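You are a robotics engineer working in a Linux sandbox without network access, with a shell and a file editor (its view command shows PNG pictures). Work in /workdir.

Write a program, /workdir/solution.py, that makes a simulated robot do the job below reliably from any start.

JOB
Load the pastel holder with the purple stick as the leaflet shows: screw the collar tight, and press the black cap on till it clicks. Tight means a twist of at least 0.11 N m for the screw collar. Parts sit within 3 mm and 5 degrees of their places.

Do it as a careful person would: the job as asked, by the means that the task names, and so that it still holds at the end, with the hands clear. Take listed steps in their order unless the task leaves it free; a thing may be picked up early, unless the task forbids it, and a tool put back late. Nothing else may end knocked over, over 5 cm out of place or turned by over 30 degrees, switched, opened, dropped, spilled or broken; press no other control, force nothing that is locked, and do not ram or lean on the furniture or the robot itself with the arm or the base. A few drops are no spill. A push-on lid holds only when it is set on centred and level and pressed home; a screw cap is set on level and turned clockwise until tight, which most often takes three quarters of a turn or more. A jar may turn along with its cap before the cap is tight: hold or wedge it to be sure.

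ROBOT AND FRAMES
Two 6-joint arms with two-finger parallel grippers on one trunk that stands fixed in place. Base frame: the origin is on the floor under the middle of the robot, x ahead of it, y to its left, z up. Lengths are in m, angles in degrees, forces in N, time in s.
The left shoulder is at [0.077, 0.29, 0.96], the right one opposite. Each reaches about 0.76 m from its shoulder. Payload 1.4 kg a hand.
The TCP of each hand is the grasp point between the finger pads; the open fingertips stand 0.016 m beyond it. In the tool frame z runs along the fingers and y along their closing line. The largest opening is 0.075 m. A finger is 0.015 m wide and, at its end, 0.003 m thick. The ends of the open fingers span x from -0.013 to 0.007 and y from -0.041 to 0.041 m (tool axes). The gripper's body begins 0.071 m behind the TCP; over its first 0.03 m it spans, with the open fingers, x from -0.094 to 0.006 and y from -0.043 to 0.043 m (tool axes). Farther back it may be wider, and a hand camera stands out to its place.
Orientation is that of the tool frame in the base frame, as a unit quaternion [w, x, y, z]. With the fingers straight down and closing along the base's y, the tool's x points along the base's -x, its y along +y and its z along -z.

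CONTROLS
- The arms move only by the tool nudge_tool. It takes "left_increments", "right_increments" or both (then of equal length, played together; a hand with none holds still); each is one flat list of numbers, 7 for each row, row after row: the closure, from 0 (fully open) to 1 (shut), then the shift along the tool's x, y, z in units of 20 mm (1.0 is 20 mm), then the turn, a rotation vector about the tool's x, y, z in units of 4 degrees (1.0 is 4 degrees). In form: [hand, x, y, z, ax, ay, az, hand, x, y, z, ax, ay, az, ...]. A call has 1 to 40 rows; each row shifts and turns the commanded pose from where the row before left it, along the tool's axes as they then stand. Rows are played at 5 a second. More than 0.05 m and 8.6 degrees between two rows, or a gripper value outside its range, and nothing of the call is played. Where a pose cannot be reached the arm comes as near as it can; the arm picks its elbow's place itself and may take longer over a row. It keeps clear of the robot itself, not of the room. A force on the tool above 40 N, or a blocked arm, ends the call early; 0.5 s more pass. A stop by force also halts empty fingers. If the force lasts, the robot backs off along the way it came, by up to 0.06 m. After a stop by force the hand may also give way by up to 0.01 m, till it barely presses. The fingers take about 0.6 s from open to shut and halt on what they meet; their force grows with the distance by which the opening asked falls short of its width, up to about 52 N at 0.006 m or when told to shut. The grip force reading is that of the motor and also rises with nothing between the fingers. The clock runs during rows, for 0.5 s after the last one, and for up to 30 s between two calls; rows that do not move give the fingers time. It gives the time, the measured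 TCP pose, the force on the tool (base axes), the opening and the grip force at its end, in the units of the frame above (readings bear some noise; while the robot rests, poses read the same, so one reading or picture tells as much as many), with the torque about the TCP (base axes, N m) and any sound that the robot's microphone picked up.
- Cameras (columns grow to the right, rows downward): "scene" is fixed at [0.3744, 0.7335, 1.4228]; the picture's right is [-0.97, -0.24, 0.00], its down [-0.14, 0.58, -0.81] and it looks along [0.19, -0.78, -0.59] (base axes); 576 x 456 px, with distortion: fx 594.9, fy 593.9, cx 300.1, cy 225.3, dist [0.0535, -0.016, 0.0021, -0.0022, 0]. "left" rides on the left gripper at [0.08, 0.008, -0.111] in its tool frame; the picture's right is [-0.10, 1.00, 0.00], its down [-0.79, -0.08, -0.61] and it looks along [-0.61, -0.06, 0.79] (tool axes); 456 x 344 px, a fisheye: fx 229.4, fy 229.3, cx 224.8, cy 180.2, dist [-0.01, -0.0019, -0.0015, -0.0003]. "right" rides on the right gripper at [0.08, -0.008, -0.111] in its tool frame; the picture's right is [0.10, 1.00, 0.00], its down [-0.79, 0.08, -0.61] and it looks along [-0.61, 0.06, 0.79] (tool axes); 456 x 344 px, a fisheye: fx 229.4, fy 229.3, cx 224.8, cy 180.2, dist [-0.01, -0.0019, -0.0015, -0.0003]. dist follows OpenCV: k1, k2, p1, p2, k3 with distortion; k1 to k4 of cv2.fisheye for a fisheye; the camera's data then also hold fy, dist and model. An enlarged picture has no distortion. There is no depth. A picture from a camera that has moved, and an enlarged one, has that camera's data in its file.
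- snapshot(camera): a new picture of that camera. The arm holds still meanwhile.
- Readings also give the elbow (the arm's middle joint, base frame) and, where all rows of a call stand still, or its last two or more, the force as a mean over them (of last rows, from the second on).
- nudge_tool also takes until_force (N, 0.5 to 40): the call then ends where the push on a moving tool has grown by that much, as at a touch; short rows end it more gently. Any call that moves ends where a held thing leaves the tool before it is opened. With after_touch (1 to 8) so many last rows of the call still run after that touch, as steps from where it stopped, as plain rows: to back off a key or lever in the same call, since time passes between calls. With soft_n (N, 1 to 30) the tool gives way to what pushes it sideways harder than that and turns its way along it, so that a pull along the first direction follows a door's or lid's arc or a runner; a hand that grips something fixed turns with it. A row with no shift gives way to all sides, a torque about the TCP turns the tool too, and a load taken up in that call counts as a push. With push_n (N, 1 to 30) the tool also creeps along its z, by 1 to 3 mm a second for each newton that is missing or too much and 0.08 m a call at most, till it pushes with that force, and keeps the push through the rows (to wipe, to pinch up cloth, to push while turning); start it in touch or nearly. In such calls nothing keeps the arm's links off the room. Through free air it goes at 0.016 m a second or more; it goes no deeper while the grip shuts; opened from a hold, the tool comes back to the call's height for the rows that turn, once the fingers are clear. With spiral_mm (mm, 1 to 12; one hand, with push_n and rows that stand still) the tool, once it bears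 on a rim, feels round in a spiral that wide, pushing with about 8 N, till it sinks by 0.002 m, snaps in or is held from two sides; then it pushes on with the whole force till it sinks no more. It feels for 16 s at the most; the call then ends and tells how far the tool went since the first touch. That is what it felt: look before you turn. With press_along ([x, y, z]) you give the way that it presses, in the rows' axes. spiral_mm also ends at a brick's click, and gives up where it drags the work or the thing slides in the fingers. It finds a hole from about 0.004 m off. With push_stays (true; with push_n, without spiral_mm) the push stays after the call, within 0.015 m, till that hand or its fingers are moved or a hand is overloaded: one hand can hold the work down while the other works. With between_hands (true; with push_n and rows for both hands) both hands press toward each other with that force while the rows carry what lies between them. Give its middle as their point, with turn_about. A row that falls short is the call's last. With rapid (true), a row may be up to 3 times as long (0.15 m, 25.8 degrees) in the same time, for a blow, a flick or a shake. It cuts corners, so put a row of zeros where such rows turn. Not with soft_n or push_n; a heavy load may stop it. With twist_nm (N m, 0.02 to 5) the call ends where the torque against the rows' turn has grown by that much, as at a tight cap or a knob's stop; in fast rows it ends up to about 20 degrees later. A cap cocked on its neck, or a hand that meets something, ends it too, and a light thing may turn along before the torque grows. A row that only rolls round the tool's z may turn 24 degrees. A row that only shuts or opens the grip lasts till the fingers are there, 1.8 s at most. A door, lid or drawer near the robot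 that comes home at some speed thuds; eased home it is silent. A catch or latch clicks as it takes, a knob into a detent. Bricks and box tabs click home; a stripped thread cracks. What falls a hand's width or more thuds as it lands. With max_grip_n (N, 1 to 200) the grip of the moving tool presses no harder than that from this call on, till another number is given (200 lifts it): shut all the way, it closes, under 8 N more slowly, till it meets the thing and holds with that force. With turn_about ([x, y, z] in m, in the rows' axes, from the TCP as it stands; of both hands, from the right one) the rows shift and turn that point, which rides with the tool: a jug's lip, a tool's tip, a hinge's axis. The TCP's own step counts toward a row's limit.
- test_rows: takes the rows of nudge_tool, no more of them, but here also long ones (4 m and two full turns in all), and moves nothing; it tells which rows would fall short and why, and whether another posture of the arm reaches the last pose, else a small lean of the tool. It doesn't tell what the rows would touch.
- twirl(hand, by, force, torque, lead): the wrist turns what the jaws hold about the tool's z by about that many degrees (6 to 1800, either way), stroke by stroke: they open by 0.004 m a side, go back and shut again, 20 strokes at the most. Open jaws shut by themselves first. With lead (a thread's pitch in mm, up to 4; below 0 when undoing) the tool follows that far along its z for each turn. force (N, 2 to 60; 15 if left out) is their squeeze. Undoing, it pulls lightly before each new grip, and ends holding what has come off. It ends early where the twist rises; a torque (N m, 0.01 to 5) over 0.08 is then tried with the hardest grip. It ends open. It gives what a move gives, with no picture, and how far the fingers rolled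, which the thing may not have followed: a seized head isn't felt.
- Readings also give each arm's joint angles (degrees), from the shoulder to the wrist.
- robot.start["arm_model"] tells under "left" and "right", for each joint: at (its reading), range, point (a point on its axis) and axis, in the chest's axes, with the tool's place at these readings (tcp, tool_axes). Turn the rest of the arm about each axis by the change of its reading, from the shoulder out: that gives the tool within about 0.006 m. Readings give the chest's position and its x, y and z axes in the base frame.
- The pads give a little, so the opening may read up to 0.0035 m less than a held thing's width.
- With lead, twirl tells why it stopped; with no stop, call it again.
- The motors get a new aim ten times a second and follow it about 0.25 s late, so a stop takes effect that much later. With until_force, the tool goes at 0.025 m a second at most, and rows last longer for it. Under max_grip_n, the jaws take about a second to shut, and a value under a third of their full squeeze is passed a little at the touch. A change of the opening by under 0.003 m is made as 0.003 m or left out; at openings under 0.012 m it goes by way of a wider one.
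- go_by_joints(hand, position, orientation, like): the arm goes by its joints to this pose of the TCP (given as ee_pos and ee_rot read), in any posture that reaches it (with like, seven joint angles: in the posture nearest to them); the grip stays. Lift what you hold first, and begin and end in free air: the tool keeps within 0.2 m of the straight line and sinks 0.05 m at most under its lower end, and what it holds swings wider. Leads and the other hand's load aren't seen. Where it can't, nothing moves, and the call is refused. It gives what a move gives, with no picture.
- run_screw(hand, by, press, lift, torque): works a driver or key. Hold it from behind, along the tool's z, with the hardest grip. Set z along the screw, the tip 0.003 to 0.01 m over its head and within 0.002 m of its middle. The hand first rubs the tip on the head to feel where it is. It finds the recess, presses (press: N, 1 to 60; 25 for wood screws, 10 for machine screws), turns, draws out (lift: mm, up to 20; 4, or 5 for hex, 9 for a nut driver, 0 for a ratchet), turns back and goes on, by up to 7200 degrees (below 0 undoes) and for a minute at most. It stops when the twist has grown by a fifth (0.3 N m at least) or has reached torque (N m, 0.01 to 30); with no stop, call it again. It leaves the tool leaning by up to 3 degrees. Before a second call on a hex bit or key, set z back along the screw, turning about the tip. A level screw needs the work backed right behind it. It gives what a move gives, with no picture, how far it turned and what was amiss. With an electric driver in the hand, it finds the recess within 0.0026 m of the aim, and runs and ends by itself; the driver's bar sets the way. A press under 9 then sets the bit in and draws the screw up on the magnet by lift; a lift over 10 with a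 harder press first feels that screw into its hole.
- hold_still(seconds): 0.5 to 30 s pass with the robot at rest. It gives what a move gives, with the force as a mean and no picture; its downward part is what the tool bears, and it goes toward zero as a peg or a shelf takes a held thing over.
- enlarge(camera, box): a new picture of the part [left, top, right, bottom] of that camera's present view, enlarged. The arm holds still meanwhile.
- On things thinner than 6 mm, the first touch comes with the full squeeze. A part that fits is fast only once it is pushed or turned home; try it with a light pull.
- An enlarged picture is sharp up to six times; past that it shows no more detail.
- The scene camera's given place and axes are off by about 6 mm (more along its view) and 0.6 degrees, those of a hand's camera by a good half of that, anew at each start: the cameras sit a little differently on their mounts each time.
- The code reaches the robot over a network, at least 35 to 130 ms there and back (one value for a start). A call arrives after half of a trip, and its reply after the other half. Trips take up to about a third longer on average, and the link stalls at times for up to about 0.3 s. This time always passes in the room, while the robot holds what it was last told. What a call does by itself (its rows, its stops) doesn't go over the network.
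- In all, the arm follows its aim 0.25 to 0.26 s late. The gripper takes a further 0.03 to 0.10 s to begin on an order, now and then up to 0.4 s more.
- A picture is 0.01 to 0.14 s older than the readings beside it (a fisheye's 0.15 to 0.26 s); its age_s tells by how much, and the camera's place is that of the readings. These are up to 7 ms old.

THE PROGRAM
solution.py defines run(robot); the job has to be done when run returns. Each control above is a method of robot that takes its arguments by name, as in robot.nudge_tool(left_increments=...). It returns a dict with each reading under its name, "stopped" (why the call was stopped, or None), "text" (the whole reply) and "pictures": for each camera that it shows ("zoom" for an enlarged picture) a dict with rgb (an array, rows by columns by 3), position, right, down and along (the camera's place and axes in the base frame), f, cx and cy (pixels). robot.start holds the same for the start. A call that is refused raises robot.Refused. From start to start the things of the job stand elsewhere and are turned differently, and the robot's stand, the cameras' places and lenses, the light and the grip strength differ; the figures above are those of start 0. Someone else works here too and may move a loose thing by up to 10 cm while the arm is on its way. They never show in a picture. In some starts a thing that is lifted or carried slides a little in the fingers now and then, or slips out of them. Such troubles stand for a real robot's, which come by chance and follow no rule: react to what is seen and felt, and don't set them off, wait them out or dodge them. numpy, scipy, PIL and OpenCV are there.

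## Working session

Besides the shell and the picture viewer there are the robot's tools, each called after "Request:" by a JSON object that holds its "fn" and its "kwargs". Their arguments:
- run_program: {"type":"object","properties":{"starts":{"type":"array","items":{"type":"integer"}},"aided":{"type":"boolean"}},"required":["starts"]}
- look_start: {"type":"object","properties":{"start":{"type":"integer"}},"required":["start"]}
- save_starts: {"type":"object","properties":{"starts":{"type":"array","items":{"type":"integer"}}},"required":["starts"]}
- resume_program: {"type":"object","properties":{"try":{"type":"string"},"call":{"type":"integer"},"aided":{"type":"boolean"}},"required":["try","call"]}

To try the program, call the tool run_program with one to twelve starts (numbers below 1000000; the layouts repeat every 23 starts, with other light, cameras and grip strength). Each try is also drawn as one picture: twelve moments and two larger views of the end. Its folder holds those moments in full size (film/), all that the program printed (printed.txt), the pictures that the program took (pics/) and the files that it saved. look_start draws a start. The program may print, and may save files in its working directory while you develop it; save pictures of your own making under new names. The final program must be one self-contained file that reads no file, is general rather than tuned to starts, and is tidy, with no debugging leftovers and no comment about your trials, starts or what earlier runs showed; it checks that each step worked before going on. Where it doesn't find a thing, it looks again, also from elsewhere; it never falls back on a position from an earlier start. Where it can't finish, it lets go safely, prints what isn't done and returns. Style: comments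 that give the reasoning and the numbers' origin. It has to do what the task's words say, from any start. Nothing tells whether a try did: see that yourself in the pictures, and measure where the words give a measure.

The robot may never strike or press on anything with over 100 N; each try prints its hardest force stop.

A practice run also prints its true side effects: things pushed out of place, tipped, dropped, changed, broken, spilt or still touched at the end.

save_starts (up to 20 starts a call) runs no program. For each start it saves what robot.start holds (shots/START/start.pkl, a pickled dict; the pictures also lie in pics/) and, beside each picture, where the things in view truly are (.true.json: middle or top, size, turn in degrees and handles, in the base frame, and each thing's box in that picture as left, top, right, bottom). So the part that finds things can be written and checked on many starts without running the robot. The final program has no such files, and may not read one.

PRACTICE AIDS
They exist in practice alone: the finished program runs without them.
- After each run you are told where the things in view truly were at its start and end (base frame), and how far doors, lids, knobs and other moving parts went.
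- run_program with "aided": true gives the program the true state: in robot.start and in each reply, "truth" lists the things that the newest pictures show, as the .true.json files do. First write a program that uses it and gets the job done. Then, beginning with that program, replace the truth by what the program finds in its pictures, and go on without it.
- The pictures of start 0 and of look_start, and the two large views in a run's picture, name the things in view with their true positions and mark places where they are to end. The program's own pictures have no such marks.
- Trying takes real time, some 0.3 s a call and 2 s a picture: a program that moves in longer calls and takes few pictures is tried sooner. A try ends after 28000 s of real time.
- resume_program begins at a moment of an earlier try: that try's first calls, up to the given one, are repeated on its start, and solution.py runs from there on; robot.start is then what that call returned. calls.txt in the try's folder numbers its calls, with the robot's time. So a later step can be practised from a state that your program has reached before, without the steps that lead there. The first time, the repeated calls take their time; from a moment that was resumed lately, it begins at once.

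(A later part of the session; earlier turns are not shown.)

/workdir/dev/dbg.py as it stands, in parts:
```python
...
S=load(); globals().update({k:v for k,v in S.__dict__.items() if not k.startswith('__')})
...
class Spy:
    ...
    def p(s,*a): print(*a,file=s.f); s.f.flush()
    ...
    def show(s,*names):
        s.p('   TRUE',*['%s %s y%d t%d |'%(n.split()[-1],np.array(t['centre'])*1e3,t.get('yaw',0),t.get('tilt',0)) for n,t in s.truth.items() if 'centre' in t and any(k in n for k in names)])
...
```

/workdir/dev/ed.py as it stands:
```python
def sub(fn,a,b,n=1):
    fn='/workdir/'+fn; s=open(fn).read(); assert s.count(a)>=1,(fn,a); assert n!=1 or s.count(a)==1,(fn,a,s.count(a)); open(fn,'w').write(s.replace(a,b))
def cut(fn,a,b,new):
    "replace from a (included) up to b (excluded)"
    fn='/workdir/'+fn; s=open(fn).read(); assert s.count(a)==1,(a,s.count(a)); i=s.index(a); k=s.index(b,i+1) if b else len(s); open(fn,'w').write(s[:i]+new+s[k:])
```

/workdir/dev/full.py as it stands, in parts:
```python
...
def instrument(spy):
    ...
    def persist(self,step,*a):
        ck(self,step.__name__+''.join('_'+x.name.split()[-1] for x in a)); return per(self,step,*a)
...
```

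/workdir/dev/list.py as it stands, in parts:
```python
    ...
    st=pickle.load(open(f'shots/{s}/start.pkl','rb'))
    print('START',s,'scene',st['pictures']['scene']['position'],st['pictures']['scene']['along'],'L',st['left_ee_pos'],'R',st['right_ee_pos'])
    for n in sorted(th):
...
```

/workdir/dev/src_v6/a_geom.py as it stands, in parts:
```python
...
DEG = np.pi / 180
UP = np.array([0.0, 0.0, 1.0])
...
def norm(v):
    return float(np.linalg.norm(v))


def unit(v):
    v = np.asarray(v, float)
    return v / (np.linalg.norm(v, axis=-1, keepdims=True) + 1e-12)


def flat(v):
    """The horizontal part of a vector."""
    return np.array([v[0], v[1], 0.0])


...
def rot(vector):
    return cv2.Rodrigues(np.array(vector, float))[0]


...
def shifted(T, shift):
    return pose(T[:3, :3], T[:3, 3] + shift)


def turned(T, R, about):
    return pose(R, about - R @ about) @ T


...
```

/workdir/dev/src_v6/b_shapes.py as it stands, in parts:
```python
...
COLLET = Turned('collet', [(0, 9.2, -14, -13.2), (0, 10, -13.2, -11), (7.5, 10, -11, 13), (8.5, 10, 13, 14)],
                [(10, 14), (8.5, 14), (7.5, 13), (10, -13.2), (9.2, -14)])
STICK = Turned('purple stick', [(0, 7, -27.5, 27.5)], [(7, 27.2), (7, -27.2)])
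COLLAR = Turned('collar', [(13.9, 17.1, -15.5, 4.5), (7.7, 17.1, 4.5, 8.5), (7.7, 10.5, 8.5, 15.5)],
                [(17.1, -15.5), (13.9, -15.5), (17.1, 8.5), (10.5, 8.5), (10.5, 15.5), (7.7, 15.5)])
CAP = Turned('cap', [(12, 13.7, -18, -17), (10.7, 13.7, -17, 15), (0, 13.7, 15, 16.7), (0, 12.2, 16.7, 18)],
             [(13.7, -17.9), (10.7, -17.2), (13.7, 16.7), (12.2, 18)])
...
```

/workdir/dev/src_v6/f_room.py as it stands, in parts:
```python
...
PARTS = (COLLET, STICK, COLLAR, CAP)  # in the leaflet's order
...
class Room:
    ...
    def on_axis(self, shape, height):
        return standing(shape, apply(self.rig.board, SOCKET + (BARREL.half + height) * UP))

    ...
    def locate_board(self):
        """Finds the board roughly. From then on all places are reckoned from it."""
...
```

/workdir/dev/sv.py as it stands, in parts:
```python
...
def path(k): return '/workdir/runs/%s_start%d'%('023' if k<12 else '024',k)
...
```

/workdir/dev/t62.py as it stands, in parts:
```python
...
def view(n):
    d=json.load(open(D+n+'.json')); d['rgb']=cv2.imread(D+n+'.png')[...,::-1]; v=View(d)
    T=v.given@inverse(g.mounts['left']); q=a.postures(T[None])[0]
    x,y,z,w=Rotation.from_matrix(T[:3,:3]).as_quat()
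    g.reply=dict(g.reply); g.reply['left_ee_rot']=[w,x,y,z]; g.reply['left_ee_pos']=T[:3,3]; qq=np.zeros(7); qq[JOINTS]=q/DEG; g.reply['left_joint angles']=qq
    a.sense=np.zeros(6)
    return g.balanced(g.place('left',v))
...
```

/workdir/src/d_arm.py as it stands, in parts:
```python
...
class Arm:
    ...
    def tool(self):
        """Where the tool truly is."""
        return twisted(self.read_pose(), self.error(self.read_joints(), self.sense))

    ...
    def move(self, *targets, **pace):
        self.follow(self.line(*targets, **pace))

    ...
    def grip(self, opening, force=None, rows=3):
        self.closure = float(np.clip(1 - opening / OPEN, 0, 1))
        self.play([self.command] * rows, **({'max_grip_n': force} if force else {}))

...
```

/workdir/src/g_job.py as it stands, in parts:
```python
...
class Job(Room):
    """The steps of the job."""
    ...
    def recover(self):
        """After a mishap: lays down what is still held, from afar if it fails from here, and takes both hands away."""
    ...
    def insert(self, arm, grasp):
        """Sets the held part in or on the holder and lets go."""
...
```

```bash
cd /workdir/dev && cat > drop.py <<'EOF'
"""practice only: lets a part go in mid air once, to rehearse the recovery"""
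from full import *
def rehearse(robot,pick,upto=True):
    spy=Spy(robot); instrument(spy)
    rng=np.random.default_rng(int(abs(robot.start['left_ee_pos'][0])*1e4+abs(robot.start['right_ee_pos'][1])*1e8)+SEED)
    target=pick[int(rng.integers(len(pick)))]
    take=S.Job.take; state={'done':False}
    def dropping(self,arm,part,*a):
        take(self,arm,part,*a)
        if part.shape is target and not state['done']:
            state['done']=True
            to=flat(self.on_axis(target,0).at-arm.tool()[:3,3]); d=unit(to)*rng.uniform(0,max(norm(to)-.07,0))*rng.uniform()+np.r_[rng.normal(size=2)*.015,0]
            try: arm.move(shifted(arm.tool(),(.03 if target is STICK else .01)*UP),shifted(arm.tool(),d+(.03 if target is STICK else .01)*UP))
            except Trouble: pass
            arm.grip(arm.opening+.012,rows=3); arm.grip(0,rows=4)
            self.rig.robot.snapshot(camera='scene'); spy.p('DROPPED',target.name); spy.show('collet','purple','collar','cap'); print('dropped',target.name)
    S.Job.take=dropping
    j=Job(spy)
    try:
        j.locate_board()
        steps=[(j.find,COLLET),(j.make_room,),(j.fit,COLLET),(j.fit,STICK),(j.fit,COLLAR) if target is not CAP else (j.fasten,),(j.fit,CAP)]
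        try:
            for s in steps[:3+PARTS.index(target)]: j.persist(*s)
        except GiveUp as e: print('GIVEUP',e)
        j.recover()
    except Exception: spy.p(traceback.format_exc()); print(traceback.format_exc()[-300:])
    spy.p('END')
SEED=0
EOF
cat > ../solution.py <<'EOF'
import sys; sys.path.insert(0,'/workdir/dev')
from drop import *
def run(robot): rehearse(robot,[STICK])
EOF
```

```text
(no output)
```

Request:
{"fn": "run_program", "kwargs": {"starts": [0,1,2,3,4,5,6,7,8,9], "aided": true}}

```text
start 0: the program ran to its end; ended at 413 s after 268 calls; force stops 0; side effects: none; picture: runs/046_start0/film.png
truly, at the start (base frame, m): collet middle [0.523, 0.067, 0.762], turned -34.0 degrees; purple pastel stick middle [0.651, 0.21, 0.775], turned -68.0 degrees; screw collar middle [0.517, -0.136, 0.76], turned -56.0 degrees; holder cap middle [0.482, -0.055, 0.762], turned -81.0 degrees; orange pastel stick middle [0.587, 0.175, 0.775], turned -90.0 degrees; holder barrel middle [0.617, 0.1, 0.8], turned -90.0 degrees; loading board middle [0.587, 0.1, 0.76], turned -90.0 degrees; teal pastel stick middle [0.587, 0.275, 0.775], turned -90.0 degrees
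truly, at the end (base frame, m): collet middle [0.617, 0.1, 0.851], turned -43.0 degrees; purple pastel stick middle [0.617, 0.101, 0.867], turned -87.0 degrees; screw collar middle [0.517, -0.136, 0.76], turned -56.0 degrees; holder cap middle [0.485, -0.055, 0.762], turned -4.0 degrees
dropped purple stick
the purple stick is not in the fingers

start 1: the program ran to its end; ended at 495 s after 324 calls; force stops 0; side effects: none; picture: runs/046_start1/film.png
truly, at the start (base frame, m): collet middle [0.39, -0.039, 0.762], turned 70.0 degrees; purple pastel stick middle [0.488, 0.288, 0.775], turned 94.0 degrees; screw collar middle [0.344, 0.058, 0.763], turned 62.0 degrees; holder cap middle [0.42, -0.149, 0.754], turned -132.0 degrees; orange pastel stick middle [0.437, 0.175, 0.775], turned -90.0 degrees; holder barrel middle [0.467, 0.1, 0.8], turned -90.0 degrees; teal pastel stick middle [0.437, 0.275, 0.775], turned -90.0 degrees; loading board middle [0.437, 0.1, 0.76], turned -90.0 degrees; red duster middle [0.419, -0.603, 0.754], its own corners [[0.502, -0.542, 0.741], [0.498, -0.656, 0.741], [0.428, -0.717, 0.741], [0.298, -0.573, 0.741]], 42% lying open; orange duster middle [0.599, -0.439, 0.755], its own corners [[0.618, -0.413, 0.741], [0.629, -0.497, 0.741], [0.558, -0.39, 0.741], [0.543, -0.328, 0.741]], 35% lying open
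truly, at the end (base frame, m): collet middle [0.468, 0.1, 0.851], turned 81.0 degrees; purple pastel stick middle [0.468, 0.1, 0.867], turned 92.0 degrees; screw collar middle [0.344, 0.058, 0.763], turned 62.0 degrees; holder cap middle [0.42, -0.149, 0.754], turned -132.0 degrees; teal pastel stick middle [0.437, 0.275, 0.775], turned -90.0 degrees; orange pastel stick middle [0.437, 0.175, 0.775], turned -90.0 degrees; red duster middle [0.419, -0.603, 0.754], its own corners [[0.502, -0.542, 0.741], [0.498, -0.656, 0.741], [0.428, -0.717, 0.741], [0.298, -0.573, 0.741]], 42% lying open; holder barrel middle [0.467, 0.1, 0.8], turned -89.0 degrees; loading board middle [0.437, 0.1, 0.76], turned -90.0 degrees
the collet is no longer where it was
dropped purple stick
the purple stick is not in the fingers

start 2: the program ran to its end; ended at 437 s after 279 calls; force stops 0; side effects: none; picture: runs/046_start2/film.png
truly, at the start (base frame, m): collet middle [0.44, -0.296, 0.754], turned 147.0 degrees; purple pastel stick middle [0.449, 0.109, 0.775], turned 121.0 degrees; screw collar middle [0.415, -0.187, 0.763], turned -74.0 degrees; holder cap middle [0.508, -0.259, 0.762], turned 49.0 degrees; teal pastel stick middle [0.487, 0.125, 0.775], turned -90.0 degrees; holder barrel middle [0.517, -0.05, 0.8], turned -90.0 degrees; orange pastel stick middle [0.487, 0.025, 0.775], turned -90.0 degrees; yellow painting shirt middle [0.472, 0.585, 0.764], its own corners (two of the hem, then the upper outer ends) [[0.447, 0.612, 0.741], [0.434, 0.564, 0.742], [0.496, 0.494, 0.741], [0.377, 0.663, 0.743]], the middle of its top edge [0.474, 0.626, 0.741], 25% lying open; loading board middle [0.487, -0.05, 0.76], turned -90.0 degrees
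truly, at the end (base frame, m): collet middle [0.517, -0.05, 0.851], turned 178.0 degrees; purple pastel stick middle [0.517, -0.051, 0.867], turned 101.0 degrees; screw collar middle [0.415, -0.187, 0.763], turned -74.0 degrees; holder cap middle [0.511, -0.261, 0.762], turned -45.0 degrees; yellow painting shirt middle [0.472, 0.585, 0.764], its own corners (two of the hem, then the upper outer ends) [[0.447, 0.612, 0.741], [0.434, 0.564, 0.742], [0.496, 0.494, 0.741], [0.377, 0.663, 0.743]], the middle of its top edge [0.474, 0.626, 0.741], 25% lying open; teal pastel stick middle [0.487, 0.125, 0.775], turned -90.0 degrees
the collet is no longer where it was
dropped purple stick
the purple stick is not in the fingers

start 3: the program ran to its end; ended at 381 s after 255 calls; force stops 0; side effects: none; picture: runs/046_start3/film.png
truly, at the start (base frame, m): collet middle [0.475, -0.028, 0.762], turned -131.0 degrees; purple pastel stick middle [0.391, 0.175, 0.775], turned 81.0 degrees; screw collar middle [0.483, -0.09, 0.763], turned 124.0 degrees; holder cap middle [0.567, -0.114, 0.762], turned -97.0 degrees; orange pastel stick middle [0.487, 0.125, 0.775], turned -90.0 degrees; holder barrel middle [0.517, 0.05, 0.8], turned -90.0 degrees; loading board middle [0.487, 0.05, 0.76], turned -90.0 degrees; teal pastel stick middle [0.487, 0.225, 0.775], turned -90.0 degrees
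truly, at the end (base frame, m): collet middle [0.517, 0.05, 0.851], turned -121.0 degrees; purple pastel stick middle [0.518, 0.05, 0.867], turned 71.0 degrees; screw collar middle [0.483, -0.09, 0.763], turned 124.0 degrees; holder cap middle [0.57, -0.114, 0.762], turned -8.0 degrees; teal pastel stick middle [0.487, 0.225, 0.775], turned -90.0 degrees
dropped purple stick
the purple stick is not in the fingers

start 4: the program ran to its end; ended at 405 s after 250 calls; force stops 0; side effects: none; picture: runs/046_start4/film.png
truly, at the start (base frame, m): collet middle [0.467, 0.023, 0.762], turned 132.0 degrees; purple pastel stick middle [0.437, 0.2, 0.775], turned -143.0 degrees; screw collar middle [0.624, -0.03, 0.756], turned -91.0 degrees; holder cap middle [0.393, -0.01, 0.762], turned 42.0 degrees; orange pastel stick middle [0.487, 0.125, 0.775], turned -90.0 degrees; teal pastel stick middle [0.487, 0.225, 0.775], turned -90.0 degrees; holder barrel middle [0.517, 0.05, 0.8], turned -90.0 degrees; loading board middle [0.487, 0.05, 0.76], turned -90.0 degrees; red duster middle [0.469, -0.653, 0.754], its own corners [[0.552, -0.592, 0.741], [0.548, -0.706, 0.741], [0.478, -0.767, 0.741], [0.348, -0.623, 0.741]], 42% lying open
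truly, at the end (base frame, m): collet middle [0.517, 0.05, 0.851], turned 151.0 degrees; purple pastel stick middle [0.517, 0.051, 0.867], turned -153.0 degrees; screw collar middle [0.624, -0.03, 0.756], turned -91.0 degrees; holder cap middle [0.393, -0.006, 0.762], turned 96.0 degrees; teal pastel stick middle [0.487, 0.225, 0.775], turned -90.0 degrees; orange pastel stick middle [0.487, 0.125, 0.775], turned -90.0 degrees; red duster middle [0.469, -0.653, 0.754], its own corners [[0.552, -0.592, 0.741], [0.548, -0.706, 0.741], [0.478, -0.767, 0.741], [0.348, -0.623, 0.741]], 42% lying open
dropped purple stick
the purple stick is not in the fingers

start 5: the program ran to its end; ended at 622 s after 381 calls; force stops 0; side effects: none; picture: runs/046_start5/film.png
truly, at the start (base frame, m): collet middle [0.406, -0.128, 0.762], turned -86.0 degrees; purple pastel stick middle [0.537, 0.09, 0.775], turned -108.0 degrees; screw collar middle [0.538, -0.064, 0.763], turned 100.0 degrees; holder cap middle [0.439, -0.082, 0.762], turned 34.0 degrees; holder barrel middle [0.517, 0.0, 0.8], turned -90.0 degrees; orange pastel stick middle [0.487, 0.075, 0.775], turned -90.0 degrees; loading board middle [0.487, 0.0, 0.76], turned -90.0 degrees; teal pastel stick middle [0.487, 0.175, 0.775], turned -90.0 degrees
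truly, at the end (base frame, m): collet middle [0.517, 0.0, 0.851], turned -83.0 degrees; purple pastel stick middle [0.517, 0.001, 0.867], turned -129.0 degrees; screw collar middle [0.538, -0.064, 0.763], turned 100.0 degrees; holder cap middle [0.441, -0.084, 0.762], turned -55.0 degrees; teal pastel stick middle [0.487, 0.175, 0.775], turned -90.0 degrees; yellow painting shirt middle [0.472, 0.635, 0.764], its own corners (two of the hem, then the upper outer ends) [[0.447, 0.662, 0.741], [0.434, 0.614, 0.742], [0.496, 0.544, 0.741], [0.377, 0.713, 0.743]], the middle of its top edge [0.474, 0.676, 0.741], 25% lying open
dropped purple stick
the purple stick is not in the fingers
the left arm was stopped (stopped in row 8 (left hand): the held thing left the tool; the commanded pose is no

start 6: the program ran to its end; ended at 430 s after 266 calls; force stops 0; side effects: none; picture: runs/046_start6/film.png
truly, at the start (base frame, m): collet middle [0.448, -0.153, 0.762], turned 146.0 degrees; purple pastel stick middle [0.5, 0.043, 0.775], turned -117.0 degrees; screw collar middle [0.525, -0.157, 0.763], turned -28.0 degrees; holder cap middle [0.495, -0.27, 0.762], turned -163.0 degrees; holder barrel middle [0.567, -0.1, 0.8], turned -90.0 degrees; teal pastel stick middle [0.537, 0.075, 0.775], turned -90.0 degrees; orange pastel stick middle [0.537, -0.025, 0.775], turned -90.0 degrees; loading board middle [0.537, -0.1, 0.76], turned -90.0 degrees
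truly, at the end (base frame, m): collet middle [0.568, -0.1, 0.851], turned 155.0 degrees; purple pastel stick middle [0.568, -0.1, 0.867], turned -117.0 degrees; screw collar middle [0.525, -0.157, 0.763], turned -28.0 degrees; holder cap middle [0.496, -0.273, 0.762], turned -72.0 degrees; yellow painting shirt middle [0.522, 0.535, 0.764], its own corners (two of the hem, then the upper outer ends) [[0.497, 0.562, 0.741], [0.484, 0.514, 0.742], [0.546, 0.444, 0.741], [0.427, 0.613, 0.743]], the middle of its top edge [0.524, 0.576, 0.741], 25% lying open
dropped purple stick
the purple stick is not in the fingers

start 7: the program ran to its end; ended at 450 s after 269 calls; force stops 0; side effects: none; picture: runs/046_start7/film.png
truly, at the start (base frame, m): collet middle [0.52, -0.161, 0.762], turned -56.0 degrees; purple pastel stick middle [0.447, 0.054, 0.775], turned 62.0 degrees; screw collar middle [0.505, -0.11, 0.763], turned -38.0 degrees; holder cap middle [0.399, -0.181, 0.754], turned 176.0 degrees; teal pastel stick middle [0.537, 0.075, 0.775], turned -90.0 degrees; orange pastel stick middle [0.537, -0.025, 0.775], turned -90.0 degrees; holder barrel middle [0.567, -0.1, 0.8], turned -90.0 degrees; loading board middle [0.537, -0.1, 0.76], turned -90.0 degrees
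truly, at the end (base frame, m): collet middle [0.568, -0.1, 0.851], turned -46.0 degrees; purple pastel stick middle [0.568, -0.1, 0.867], turned 53.0 degrees; screw collar middle [0.505, -0.11, 0.763], turned -38.0 degrees; holder cap middle [0.399, -0.181, 0.754], turned 176.0 degrees; yellow painting shirt middle [0.521, 0.535, 0.764], its own corners (two of the hem, then the upper outer ends) [[0.497, 0.562, 0.741], [0.484, 0.514, 0.742], [0.546, 0.444, 0.741], [0.426, 0.613, 0.743]], the middle of its top edge [0.524, 0.576, 0.741], 25% lying open
dropped purple stick
the purple stick is not in the fingers

start 8: the program ran to its end; ended at 449 s after 287 calls; force stops 0; side effects: none; picture: runs/046_start8/film.png
truly, at the start (base frame, m): collet middle [0.399, -0.147, 0.75], turned 90.0 degrees; purple pastel stick middle [0.468, 0.147, 0.775], turned 60.0 degrees; screw collar middle [0.439, -0.037, 0.763], turned 8.0 degrees; holder cap middle [0.51, -0.123, 0.762], turned -27.0 degrees; orange pastel stick middle [0.537, 0.075, 0.775], turned -90.0 degrees; holder barrel middle [0.567, 0.0, 0.8], turned -90.0 degrees; teal pastel stick middle [0.537, 0.175, 0.775], turned -90.0 degrees; loading board middle [0.537, 0.0, 0.76], turned -90.0 degrees
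truly, at the end (base frame, m): collet middle [0.567, 0.0, 0.851], turned -132.0 degrees; purple pastel stick middle [0.567, 0.0, 0.867], turned 50.0 degrees; screw collar middle [0.439, -0.037, 0.763], turned 8.0 degrees; holder cap middle [0.512, -0.121, 0.762], turned 60.0 degrees; teal pastel stick middle [0.537, 0.175, 0.775], turned -90.0 degrees
dropped purple stick
the purple stick is not in the fingers

start 9: the program ran to its end; ended at 424 s after 252 calls; force stops 0; side effects: none; picture: runs/046_start9/film.png
truly, at the start (base frame, m): collet middle [0.462, -0.195, 0.75], turned 1.0 degrees; purple pastel stick middle [0.421, 0.173, 0.775], turned 16.0 degrees; screw collar middle [0.394, -0.042, 0.763], turned 3.0 degrees; holder cap middle [0.573, -0.134, 0.762], turned -43.0 degrees; orange pastel stick middle [0.487, 0.125, 0.775], turned -90.0 degrees; holder barrel middle [0.517, 0.05, 0.8], turned -90.0 degrees; loading board middle [0.487, 0.05, 0.76], turned -90.0 degrees; teal pastel stick middle [0.487, 0.225, 0.775], turned -90.0 degrees
truly, at the end (base frame, m): collet middle [0.518, 0.05, 0.851], turned 91.0 degrees; purple pastel stick middle [0.518, 0.05, 0.867], turned 4.0 degrees; screw collar middle [0.394, -0.042, 0.763], turned 3.0 degrees; holder cap middle [0.574, -0.132, 0.762], turned 45.0 degrees; teal pastel stick middle [0.487, 0.225, 0.775], turned -90.0 degrees; orange pastel stick middle [0.487, 0.125, 0.775], turned -90.0 degrees
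dropped purple stick
the purple stick is not in the fingers
```

```bash
cd /workdir && for s in 0 1 2 3 4 5 6 7 8 9; do echo "== $s"; sed -n '/DROPPED/,$p' runs/046_start$s/log.txt | grep -E "^(< plan|> plan|PRINT|< sits|  < sink|< confirm)|STOP" | cut -c1-170 | grep -vE "< sink|< confirm"; grep -A1 DROPPED runs/046_start$s/log.txt | tail -1 | grep -o "stick[^|]*|"; done
```

```text
== 0
PRINT the purple stick is not in the fingers
< sits False cpu 2.0
> plan stick[664.7 236.5 775.5][ -0.2  -0.  100. ] True False #210
< plan (0.0086, left, T[-5.6  1.  21.7] z[ 69.6 -12.3 -70.7] x[-69.6  12.3 -70.7], T[-4.9  2.8 21.7] z[ 61.2 -35.4 -70.7] x[-61.2  35.4 -70.7], None) cpu 0.7
< sits True cpu 0.6
stick [658. 230. 775.] y-68 t0 |
== 1
PRINT the purple stick is not in the fingers
< sits False cpu 2.3
> plan stick[454.3 227.8 775.6][ -0.1  -0.1 100. ] True False #266
< plan (0.0073, left, T[-4.2  2.4 22.3] z[ 52.7 -30.4 -79.3] x[-68.7  39.7 -60.9], T[-4.2  2.4 22.3] z[ 52.7 -30.4 -79.3] x[-68.7  39.7 -60.9], None) cpu 2.2
< sits True cpu 1.0
stick [470. 242. 775.] y95 t0 |
== 2
PRINT the purple stick is not in the fingers
< sits False cpu 2.1
> plan stick[433.9  79.4 775.5][ -0.2  -0.  100. ] True False #232
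< plan (0.0018, right, T[-3.1 -3.7 22.3] z[ 39.1  46.6 -79.3] x[-51.  -60.8 -60.9], T[-4.2 -2.4 22.3] z[ 52.7  30.4 -79.3] x[-68.7 -39.7 -60.9], None) cpu 2.6
< sits True cpu 1.0
stick [444.  85. 775.] y121 t0 |
== 3
PRINT the purple stick is not in the fingers
< sits False cpu 2.1
> plan stick[405.4 151.4 775.5][ -0.2  -0.  100. ] True False #202
< plan (0.0016, left, T[-4.6  1.7 22.3] z[ 57.2 -20.8 -79.3] x[-74.6  27.1 -60.9], T[-4.2  2.4 22.3] z[ 52.7 -30.4 -79.3] x[-68.7  39.7 -60.9], None) cpu 2.9
< sits True cpu 0.6
stick [402. 165. 775.] y81 t0 |
== 4
PRINT the purple stick is not in the fingers
< sits False cpu 2.1
> plan stick[421.4 201.3 775.5][ -0.1  -0.1 100. ] True False #198
< plan (0.0018, left, T[-4.6  1.7 22.3] z[ 57.2 -20.8 -79.3] x[-74.6  27.1 -60.9], T[-4.2  2.4 22.3] z[ 52.7 -30.4 -79.3] x[-68.7  39.7 -60.9], None) cpu 2.6
< sits True cpu 1.0
stick [432. 193. 775.] y-144 t0 |
== 5
PRINT the purple stick is not in the fingers
< sits False cpu 2.2
> plan stick[540.   84.4 755. ][-100.    -0.1   -0. ] True False #208
< plan (inf, left, T[ 5.7  0.  10.3] z[-70.7   0.   70.7] x[70.7  0.  70.7], T[ 5.7  0.  10.3] z[-70.7   0.   70.7] x[70.7  0.  70.7], None) cpu 3.4
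> plan stick[540.   84.4 755. ][-100.    -0.1   -0. ] True True #208
< plan (3.9804, left, T[11.6  0.  19.1] z[-96.6   0.  -25.9] x[-25.9   0.   96.6], T[ -0.  -11.6  19.1] z[  0.   96.6 -25.9] x[ 0.  25.9 96.6], stick[406. 187. 755.][  0.
   #224 t363 l [527.6  81.8 800.7] F [ 0.6 -0.3 -0.5] M [0.02, -0.01, 0.01] op 0/0 STOP stopped in row 8 (left hand): the held thing left the tool; the commanded pose is 
PRINT the left arm was stopped (stopped in row 8 (left hand): the held thing left the tool; the commanded pose is now the measured one), at [0.5 0.1 0.8]
< sits False cpu 2.3
> plan stick[534.5  84.9 755. ][-100.    -0.7    0. ] True False #281
< plan (inf, left, T[ 5.7  0.  10.3] z[-70.7   0.   70.7] x[70.7  0.  70.7], T[ 5.7  0.  10.3] z[-70.7   0.   70.7] x[70.7  0.  70.7], None) cpu 3.9
> plan stick[534.5  84.9 755. ][-100.    -0.7    0. ] True True #281
< plan (4.1583, left, T[11.4  2.  19.1] z[-95.1 -16.8 -25.9] x[-25.5  -4.5  96.6], T[ -0.  -11.6  19.1] z[  0.   96.6 -25.9] x[ 0.  25.9 96.6], stick[406. 187. 755.][  0.
> plan stick[398.3 189.4 755. ][   0.4 -100.    -0. ] True False #318
< plan (1.1599, left, T[ 0.  11.9 17.6] z[ -0.  -99.1 -13.1] x[  0.   13.1 -99.1], T[-10.3   5.9  17.6] z[ 85.9 -49.6 -13.1] x[-11.3   6.5 -99.1], None) cpu 1.4
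< sits True cpu 2.2
stick [542.  78. 755.] y-90 t90 |
== 6
PRINT the purple stick is not in the fingers
< sits False cpu 2.1
> plan stick[507.4   8.2 775.5][ -0.2  -0.  100. ] True False #206
< plan (0.0042, right, T[-4.2 -2.4 22.3] z[ 52.7  30.4 -79.3] x[-68.7 -39.7 -60.9], T[-4.2 -2.4 22.3] z[ 52.7  30.4 -79.3] x[-68.7 -39.7 -60.9], None) cpu 2.2
< sits True cpu 0.6
stick [488.  20. 775.] y-117 t0 |
== 7
PRINT the purple stick is not in the fingers
< sits False cpu 2.1
> plan stick[435.4  59.2 775.5][ -0.1  -0.  100. ] True False #199
< plan (0.0034, right, T[-3.7 -3.1 22.3] z[ 46.6  39.1 -79.3] x[-60.8 -51.  -60.9], T[-4.2 -2.4 22.3] z[ 52.7  30.4 -79.3] x[-68.7 -39.7 -60.9], None) cpu 3.3
< sits True cpu 1.0
stick [436.  65. 775.] y63 t0 |
== 8
PRINT the purple stick is not in the fingers
< sits False cpu 2.2
> plan stick[501.8 140.5 775.5][ -0.2  -0.1 100. ] True False #237
< plan (0.0056, left, T[-5.3  1.9 21.7] z[ 66.4 -24.2 -70.7] x[-66.4  24.2 -70.7], T[-4.9  2.8 21.7] z[ 61.2 -35.4 -70.7] x[-61.2  35.4 -70.7], None) cpu 2.0
< sits True cpu 0.6
stick [497. 139. 775.] y60 t0 |
== 9
PRINT the purple stick is not in the fingers
< sits False cpu 2.1
> plan stick[432.9 188.1 775.5][ -0.1  -0.  100. ] True False #206
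< plan (0.0018, left, T[-4.6  1.7 22.3] z[ 57.2 -20.8 -79.3] x[-74.6  27.1 -60.9], T[-4.2  2.4 22.3] z[ 52.7 -30.4 -79.3] x[-68.7  39.7 -60.9], None) cpu 2.8
< sits True cpu 0.5
stick [426. 174. 775.] y15 t0 |
```

```bash
cd /workdir/dev && sed -n '/DROPPED/,$p' ../runs/046_start5/log.txt | sed -n '/> take/,/PRINT/p' | head -40 | cut -c1-200; python3 - <<'EOF'
from ed import *
sub('dev/drop.py',"            arm.grip(arm.opening+.012","""            try:
                T=arm.tool(); arm.move(turned(T,rot(rng.choice([-1,1])*TIP*DEG*unit(T[:3,1]+rng.normal()*.6*np.cross(T[:3,1],UP))),T[:3,3]))
            except Trouble: pass
            arm.grip(arm.opening+.012""")
sub('dev/drop.py',"SEED=0","SEED=1; TIP=28")
EOF
```

```text
> take left stick[540.   84.4 755. ][-100.    -0.1   -0. ] T[11.6  0.  19.1] z[-96.6   0.  -25.9] x[-25.9   0.   96.6] True #208
   #209 t343 l [524.9  83.9 809.6] F [ 2.4 -0.6  1.3] M [-0.01, -0.01, 0.02] op 27/0  
   #210 t343 l go_by_joints [524.8  83.8 809.6] F [ 2.8 -1.   0. ] M [-0.01, -0.02, -0.01] op 24/0  
  CAL left wood_step 71 78 chi 12.8 [0.1 0.8 0.6] [ 0.  -0.1  0.2]
> confirm left stick[540.   84.4 755. ][-100.    -0.1   -0. ] #211
  REFIT 41 stick[540.2  83.9 755.3][-100.     0.3    0. ] (60.1076, 0.9118)
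< confirm stick[540.2  83.9 755.3][-100.     0.3    0. ] cpu 0.1
   #213 t346 l [521.8  84.1 792.5] F [-3.9  1.7 -0.7] M [0.0, 0.0, -0.01] op 24/0  
> confirm left stick[540.2  83.9 755.3][-100.     0.3    0. ] #213
  REFIT 42 stick[541.3  83.3 755.3][-100.     0.4    0. ] (55.3598, 0.9092)
< confirm stick[541.3  83.3 755.3][-100.     0.4    0. ] cpu 0.1
   #215 t348 l [526.   82.6 771. ] F [-0.7 -0.5  0.7] M [0.02, 0.02, 0.01] op 24/0  
  < miss 0.0048 cpu 0.0
   #216 t350 l [528.8  81.5 770.9] F [-0.9  0.7  0.1] M [-0.01, 0.04, 0.02] op 24/0  
   #217 t351 l [528.8  81.2 770.9] F [ 0.3  0.  -0.2] M [0.02, -0.01, 0.0] op 24/0  
  < miss 0.0015 cpu 0.0
   #218 t353 l [531.3  80.4 771. ] F [ 0.9 -0.5  0.1] M [-0.04, -0.02, -0.01] op 24/0  
   #219 t354 l [530.9  80.1 771. ] F [ 1.  -0.4  0.1] M [-0.03, 0.0, 0.01] op 24/0  
  < miss 0.0010 cpu 0.0
   #220 t356 l [528.3  81.2 764.8] F [-0.3  0.1  0.6] M [-0.03, 0.02, -0.01] op 24/0  
   #221 t357 l [528.2  81.3 763.9] F [-1.   1.3  2. ] M [0.03, 0.02, 0.01] op 24/0  
   #222 t358 l [528.3  81.2 764.3] F [ 2.2 -1.4  1.8] M [0.01, 0.03, -0.02] op 24/0  
  < sink 0.0001 cpu 0.0
   #223 t361 l [528.3  81.3 764.4] F [ 2.7 -1.2  0.6] M [0.02, 0.03, 0.0] op 13/10  
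   #224 t363 l [527.6  81.8 800.7] F [ 0.6 -0.3 -0.5] M [0.02, -0.01, 0.01] op 0/0 STOP stopped in row 8 (left hand): the held thing left the tool; the commanded pose is now the measured one 
PRINT the left arm was stopped (stopped in row 8 (left hand): the held thing left the tool; the commanded pose is now the measured one), at [0.5 0.1 0.8]
> take left stick[534.5  84.9 755. ][-100.    -0.7    0. ] T[11.4  2.  19.1] z[-95.1 -16.8 -25.9] x[-25.5  -4.5  96.6] True #281
   #282 t471 l [512.   89.5 803.1] F [-1.1  0.1  0.2] M [0.03, 0.02, -0.02] op 24/0  
   #283 t472 l go_by_joints [512.   89.4 803.1] F [-0.9 -1.  -1.2] M [0.04, -0.02, -0.01] op 24/0  
  CAL left wood_step 80 95 chi 1.1 [-0.3  0.1 -0. ] [0. 0. 0.]
> confirm left stick[534.5  84.9 755. ][-100.    -0.7    0. ] #284
  REFIT 52 stick[534.5  84.3 755.2][-100.    -0.5    0. ] (61.1148, 0.9866)
< confirm stick[534.5  84.3 755.2][-100.    -0.5    0. ] cpu 0.1
   #286 t474 l [515.6  87.2 791.9] F [-1.7  0.7 -0.9] M [-0.01, -0.01, 0.01] op 24/0  
> confirm left stick[534.5  84.3 755.2][-100.    -0.5    0. ] #286
  REFIT 53 stick[534.4  84.  755.2][-100.    -0.3    0. ] (58.3178, 0.9839)
< confirm stick[534.4  84.  755.2][-100.    -0.3    0. ] cpu 0.1
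   #288 t476 l [518.7  85.  770.8] F [ 2.9 -2.1 -0.2] M [0.04, 0.02, -0.04] op 24/0  
  < miss 0.0055 cpu 0.0
   #289 t478 l [525.1  82.1 771.5] F [ 1.9 -0.9 -0.1] M [-0.02, 0.0, -0.03] op 24/0  
```

Request:
{"fn": "run_program", "kwargs": {"starts": [10,11,12,13,14,15,16,17,18,19], "aided": true}}

```text
start 10: the program ran to its end; ended at 555 s after 331 calls; force stops 0; side effects: none; picture: runs/047_start10/film.png
truly, at the start (base frame, m): collet middle [0.46, -0.165, 0.762], turned -171.0 degrees; purple pastel stick middle [0.413, 0.162, 0.775], turned -116.0 degrees; screw collar middle [0.441, 0.011, 0.763], turned -137.0 degrees; holder cap middle [0.585, -0.097, 0.762], turned 167.0 degrees; orange pastel stick middle [0.487, 0.125, 0.775], turned -90.0 degrees; holder barrel middle [0.517, 0.05, 0.8], turned -90.0 degrees; teal pastel stick middle [0.487, 0.225, 0.775], turned -90.0 degrees; loading board middle [0.487, 0.05, 0.76], turned -90.0 degrees
truly, at the end (base frame, m): collet middle [0.517, 0.05, 0.851], turned -151.0 degrees; purple pastel stick middle [0.516, 0.05, 0.867], turned -151.0 degrees; screw collar middle [0.441, 0.011, 0.763], turned -137.0 degrees; holder cap middle [0.586, -0.093, 0.762], turned 76.0 degrees; teal pastel stick middle [0.487, 0.225, 0.775], turned -90.0 degrees; orange pastel stick middle [0.487, 0.125, 0.775], turned -90.0 degrees
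dropped purple stick
the purple stick is not in the fingers

start 11: the program ran to its end; ended at 495 s after 312 calls; force stops 0; side effects: none; picture: runs/047_start11/film.png
truly, at the start (base frame, m): collet middle [0.381, -0.238, 0.762], turned -153.0 degrees; purple pastel stick middle [0.529, 0.009, 0.775], turned -112.0 degrees; screw collar middle [0.457, -0.308, 0.763], turned -38.0 degrees; holder cap middle [0.345, -0.192, 0.762], turned 120.0 degrees; holder barrel middle [0.467, -0.1, 0.8], turned -90.0 degrees; loading board middle [0.437, -0.1, 0.76], turned -90.0 degrees; orange pastel stick middle [0.437, -0.025, 0.775], turned -90.0 degrees; teal pastel stick middle [0.437, 0.075, 0.775], turned -90.0 degrees; yellow painting shirt middle [0.421, 0.535, 0.764], its own corners (two of the hem, then the upper outer ends) [[0.397, 0.562, 0.741], [0.384, 0.514, 0.742], [0.446, 0.444, 0.741], [0.326, 0.613, 0.743]], the middle of its top edge [0.424, 0.576, 0.741], 25% lying open
truly, at the end (base frame, m): collet middle [0.467, -0.101, 0.851], turned -136.0 degrees; purple pastel stick middle [0.467, -0.101, 0.867], turned -5.0 degrees; screw collar middle [0.457, -0.308, 0.763], turned -38.0 degrees; holder cap middle [0.347, -0.19, 0.762], turned 34.0 degrees; holder barrel middle [0.467, -0.1, 0.8], turned -90.0 degrees; teal pastel stick middle [0.437, 0.075, 0.775], turned -90.0 degrees
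dropped purple stick
the purple stick is not in the fingers

start 12: the program ran to its end; ended at 569 s after 347 calls; force stops 0; side effects: none; picture: runs/047_start12/film.png
truly, at the start (base frame, m): collet middle [0.583, 0.004, 0.762], turned -36.0 degrees; purple pastel stick middle [0.444, 0.212, 0.775], turned 69.0 degrees; screw collar middle [0.388, -0.079, 0.763], turned 125.0 degrees; holder cap middle [0.434, 0.018, 0.762], turned -133.0 degrees; teal pastel stick middle [0.487, 0.225, 0.775], turned -90.0 degrees; orange pastel stick middle [0.487, 0.125, 0.775], turned -90.0 degrees; holder barrel middle [0.517, 0.05, 0.8], turned -90.0 degrees; loading board middle [0.487, 0.05, 0.76], turned -90.0 degrees
truly, at the end (base frame, m): collet middle [0.517, 0.05, 0.851], turned -38.0 degrees; purple pastel stick middle [0.517, 0.051, 0.867], turned -19.0 degrees; screw collar middle [0.388, -0.079, 0.763], turned 125.0 degrees; holder cap middle [0.436, 0.016, 0.762], turned -44.0 degrees; teal pastel stick middle [0.487, 0.225, 0.775], turned -90.0 degrees; orange pastel stick middle [0.487, 0.125, 0.775], turned -90.0 degrees
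the collet is no longer where it was
dropped purple stick
the purple stick is not in the fingers

start 13: the program ran to its end; ended at 527 s after 319 calls; force stops 0; side effects: none; picture: runs/047_start13/film.png
truly, at the start (base frame, m): collet middle [0.455, -0.039, 0.762], turned -80.0 degrees; purple pastel stick middle [0.564, 0.183, 0.775], turned 89.0 degrees; screw collar middle [0.572, -0.063, 0.763], turned 164.0 degrees; holder cap middle [0.46, -0.175, 0.754], turned 62.0 degrees; orange pastel stick middle [0.487, 0.175, 0.775], turned -90.0 degrees; holder barrel middle [0.517, 0.1, 0.8], turned -90.0 degrees; loading board middle [0.487, 0.1, 0.76], turned -90.0 degrees; teal pastel stick middle [0.487, 0.275, 0.775], turned -90.0 degrees
truly, at the end (base frame, m): collet middle [0.517, 0.1, 0.851], turned -75.0 degrees; purple pastel stick middle [0.517, 0.1, 0.867], turned 94.0 degrees; screw collar middle [0.572, -0.063, 0.763], turned 164.0 degrees; holder cap middle [0.46, -0.175, 0.754], turned 62.0 degrees; teal pastel stick middle [0.487, 0.275, 0.775], turned -90.0 degrees; orange pastel stick middle [0.487, 0.175, 0.775], turned -90.0 degrees; red duster middle [0.469, -0.603, 0.754], its own corners [[0.552, -0.542, 0.741], [0.548, -0.656, 0.741], [0.478, -0.717, 0.741], [0.348, -0.573, 0.741]], 42% lying open
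dropped purple stick
the purple stick is not in the fingers

start 14: the program ran to its end; ended at 404 s after 256 calls; force stops 0; side effects: none; picture: runs/047_start14/film.png
truly, at the start (base frame, m): collet middle [0.43, -0.055, 0.762], turned -12.0 degrees; purple pastel stick middle [0.396, 0.158, 0.775], turned 178.0 degrees; screw collar middle [0.332, -0.131, 0.763], turned 66.0 degrees; holder cap middle [0.546, 0.026, 0.762], turned 149.0 degrees; orange pastel stick middle [0.437, 0.125, 0.775], turned -90.0 degrees; teal pastel stick middle [0.437, 0.225, 0.775], turned -90.0 degrees; holder barrel middle [0.467, 0.05, 0.8], turned -90.0 degrees; loading board middle [0.437, 0.05, 0.76], turned -90.0 degrees; holder leaflet middle [0.689, 0.06, 0.873], turned -87.0 degrees
truly, at the end (base frame, m): collet middle [0.467, 0.05, 0.851], turned 1.0 degrees; purple pastel stick middle [0.467, 0.05, 0.867], turned -90.0 degrees; screw collar middle [0.332, -0.131, 0.763], turned 66.0 degrees; holder cap middle [0.543, 0.025, 0.762], turned -159.0 degrees; teal pastel stick middle [0.437, 0.225, 0.775], turned -90.0 degrees; orange pastel stick middle [0.437, 0.125, 0.775], turned -90.0 degrees; red duster middle [0.419, -0.653, 0.754], its own corners [[0.502, -0.592, 0.741], [0.499, -0.706, 0.741], [0.428, -0.767, 0.741], [0.298, -0.623, 0.741]], 42% lying open
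dropped purple stick
the purple stick is not in the fingers

start 15: the program ran to its end; ended at 500 s after 320 calls; force stops 0; side effects: none; picture: runs/047_start15/film.png
truly, at the start (base frame, m): collet middle [0.556, -0.129, 0.762], turned -23.0 degrees; purple pastel stick middle [0.416, 0.071, 0.775], turned 81.0 degrees; screw collar middle [0.47, -0.3, 0.755], turned 111.0 degrees; holder cap middle [0.397, -0.244, 0.762], turned -45.0 degrees; orange pastel stick middle [0.487, 0.025, 0.775], turned -90.0 degrees; teal pastel stick middle [0.487, 0.125, 0.775], turned -90.0 degrees; holder barrel middle [0.517, -0.05, 0.8], turned -90.0 degrees; loading board middle [0.487, -0.05, 0.76], turned -90.0 degrees
truly, at the end (base frame, m): collet middle [0.517, -0.05, 0.851], turned -14.0 degrees; purple pastel stick middle [0.517, -0.05, 0.867], turned 62.0 degrees; screw collar middle [0.47, -0.3, 0.755], turned 111.0 degrees; holder cap middle [0.399, -0.243, 0.762], turned 42.0 degrees; teal pastel stick middle [0.487, 0.125, 0.775], turned -90.0 degrees
dropped purple stick
the purple stick is not in the fingers

start 16: the program ran to its end; ended at 595 s after 353 calls; force stops 0; side effects: none; picture: runs/047_start16/film.png
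truly, at the start (base frame, m): collet middle [0.512, -0.093, 0.762], turned -23.0 degrees; purple pastel stick middle [0.467, 0.202, 0.775], turned -96.0 degrees; screw collar middle [0.369, -0.134, 0.76], turned -141.0 degrees; holder cap middle [0.522, 0.099, 0.762], turned 100.0 degrees; orange pastel stick middle [0.437, 0.175, 0.775], turned -90.0 degrees; holder barrel middle [0.467, 0.1, 0.8], turned -90.0 degrees; teal pastel stick middle [0.437, 0.275, 0.775], turned -90.0 degrees; loading board middle [0.437, 0.1, 0.76], turned -90.0 degrees; red duster middle [0.419, -0.603, 0.754], its own corners [[0.502, -0.542, 0.741], [0.498, -0.656, 0.741], [0.428, -0.717, 0.741], [0.298, -0.573, 0.741]], 42% lying open; orange duster middle [0.599, -0.439, 0.755], its own corners [[0.618, -0.413, 0.741], [0.629, -0.497, 0.741], [0.558, -0.39, 0.741], [0.543, -0.328, 0.741]], 35% lying open
truly, at the end (base frame, m): collet middle [0.468, 0.1, 0.851], turned -12.0 degrees; purple pastel stick middle [0.468, 0.1, 0.867], turned 51.0 degrees; screw collar middle [0.369, -0.134, 0.76], turned -141.0 degrees; holder cap middle [0.354, 0.087, 0.762], turned 1.0 degrees; teal pastel stick middle [0.437, 0.275, 0.775], turned -90.0 degrees; orange pastel stick middle [0.437, 0.176, 0.775], turned -87.0 degrees; red duster middle [0.419, -0.603, 0.754], its own corners [[0.502, -0.542, 0.741], [0.498, -0.656, 0.741], [0.428, -0.717, 0.741], [0.298, -0.573, 0.741]], 42% lying open; holder barrel middle [0.467, 0.1, 0.8], turned -88.0 degrees; loading board middle [0.437, 0.1, 0.76], turned -90.0 degrees
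the collet is no longer where it was
dropped purple stick
the purple stick is not in the fingers

start 17: the program ran to its end; ended at 449 s after 293 calls; force stops 0; side effects: none; picture: runs/047_start17/film.png
truly, at the start (base frame, m): collet middle [0.576, -0.084, 0.762], turned -4.0 degrees; purple pastel stick middle [0.535, 0.207, 0.775], turned 35.0 degrees; screw collar middle [0.405, -0.228, 0.761], turned -43.0 degrees; holder cap middle [0.433, -0.149, 0.762], turned -136.0 degrees; orange pastel stick middle [0.487, 0.075, 0.775], turned -90.0 degrees; teal pastel stick middle [0.487, 0.175, 0.775], turned -90.0 degrees; holder barrel middle [0.517, 0.0, 0.8], turned -90.0 degrees; loading board middle [0.487, 0.0, 0.76], turned -90.0 degrees
truly, at the end (base frame, m): collet middle [0.517, 0.0, 0.851], turned 23.0 degrees; purple pastel stick middle [0.516, 0.001, 0.867], turned -40.0 degrees; screw collar middle [0.405, -0.228, 0.761], turned -43.0 degrees; holder cap middle [0.433, -0.152, 0.762], turned -80.0 degrees; teal pastel stick middle [0.487, 0.175, 0.775], turned -90.0 degrees; yellow painting shirt middle [0.471, 0.635, 0.764], its own corners (two of the hem, then the upper outer ends) [[0.447, 0.662, 0.741], [0.434, 0.614, 0.742], [0.496, 0.544, 0.741], [0.376, 0.713, 0.743]], the middle of its top edge [0.474, 0.676, 0.741], 25% lying open
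dropped purple stick
the purple stick is not in the fingers

start 18: the program ran to its end; ended at 727 s after 457 calls; force stops 0; side effects: ph purple broken; picture: runs/047_start18/film.png
truly, at the start (base frame, m): collet middle [0.466, -0.212, 0.762], turned 32.0 degrees; purple pastel stick middle [0.463, 0.063, 0.775], turned -141.0 degrees; screw collar middle [0.525, -0.223, 0.763], turned 85.0 degrees; holder cap middle [0.517, -0.087, 0.762], turned 100.0 degrees; orange pastel stick middle [0.537, 0.025, 0.775], turned -90.0 degrees; teal pastel stick middle [0.537, 0.125, 0.775], turned -90.0 degrees; holder barrel middle [0.567, -0.05, 0.8], turned -90.0 degrees; loading board middle [0.537, -0.05, 0.76], turned -90.0 degrees
truly, at the end (base frame, m): collet middle [0.567, -0.05, 0.851], turned 39.0 degrees; screw collar middle [0.525, -0.223, 0.763], turned 85.0 degrees; holder cap middle [0.514, -0.087, 0.762], turned -168.0 degrees
dropped purple stick
the purple stick is not in the fingers
the purple stick is nowhere to be seen
the purple stick is nowhere to be seen
GIVEUP the purple stick is nowhere to be seen

start 19: the program ran to its end; ended at 796 s after 509 calls; force stops 0; side effects: none; picture: runs/047_start19/film.png
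truly, at the start (base frame, m): collet middle [0.486, -0.178, 0.762], turned 38.0 degrees; purple pastel stick middle [0.534, 0.15, 0.775], turned 59.0 degrees; screw collar middle [0.455, -0.096, 0.763], turned 101.0 degrees; holder cap middle [0.484, -0.288, 0.757], turned -128.0 degrees; orange pastel stick middle [0.487, 0.025, 0.775], turned -90.0 degrees; teal pastel stick middle [0.487, 0.125, 0.775], turned -90.0 degrees; holder barrel middle [0.517, -0.05, 0.8], turned -90.0 degrees; loading board middle [0.487, -0.05, 0.76], turned -90.0 degrees
truly, at the end (base frame, m): collet middle [0.517, -0.049, 0.851], turned 52.0 degrees; purple pastel stick middle [0.517, -0.049, 0.867], turned 110.0 degrees; screw collar middle [0.455, -0.096, 0.763], turned 101.0 degrees; holder cap middle [0.434, -0.316, 0.754], turned 29.0 degrees; yellow painting shirt middle [0.471, 0.585, 0.764], its own corners (two of the hem, then the upper outer ends) [[0.447, 0.612, 0.741], [0.434, 0.564, 0.742], [0.496, 0.494, 0.741], [0.376, 0.663, 0.743]], the middle of its top edge [0.474, 0.626, 0.741], 25% lying open; teal pastel stick middle [0.487, 0.125, 0.775], turned -90.0 degrees
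dropped purple stick
the purple stick is not in the fingers
the purple stick is nowhere to be seen
```

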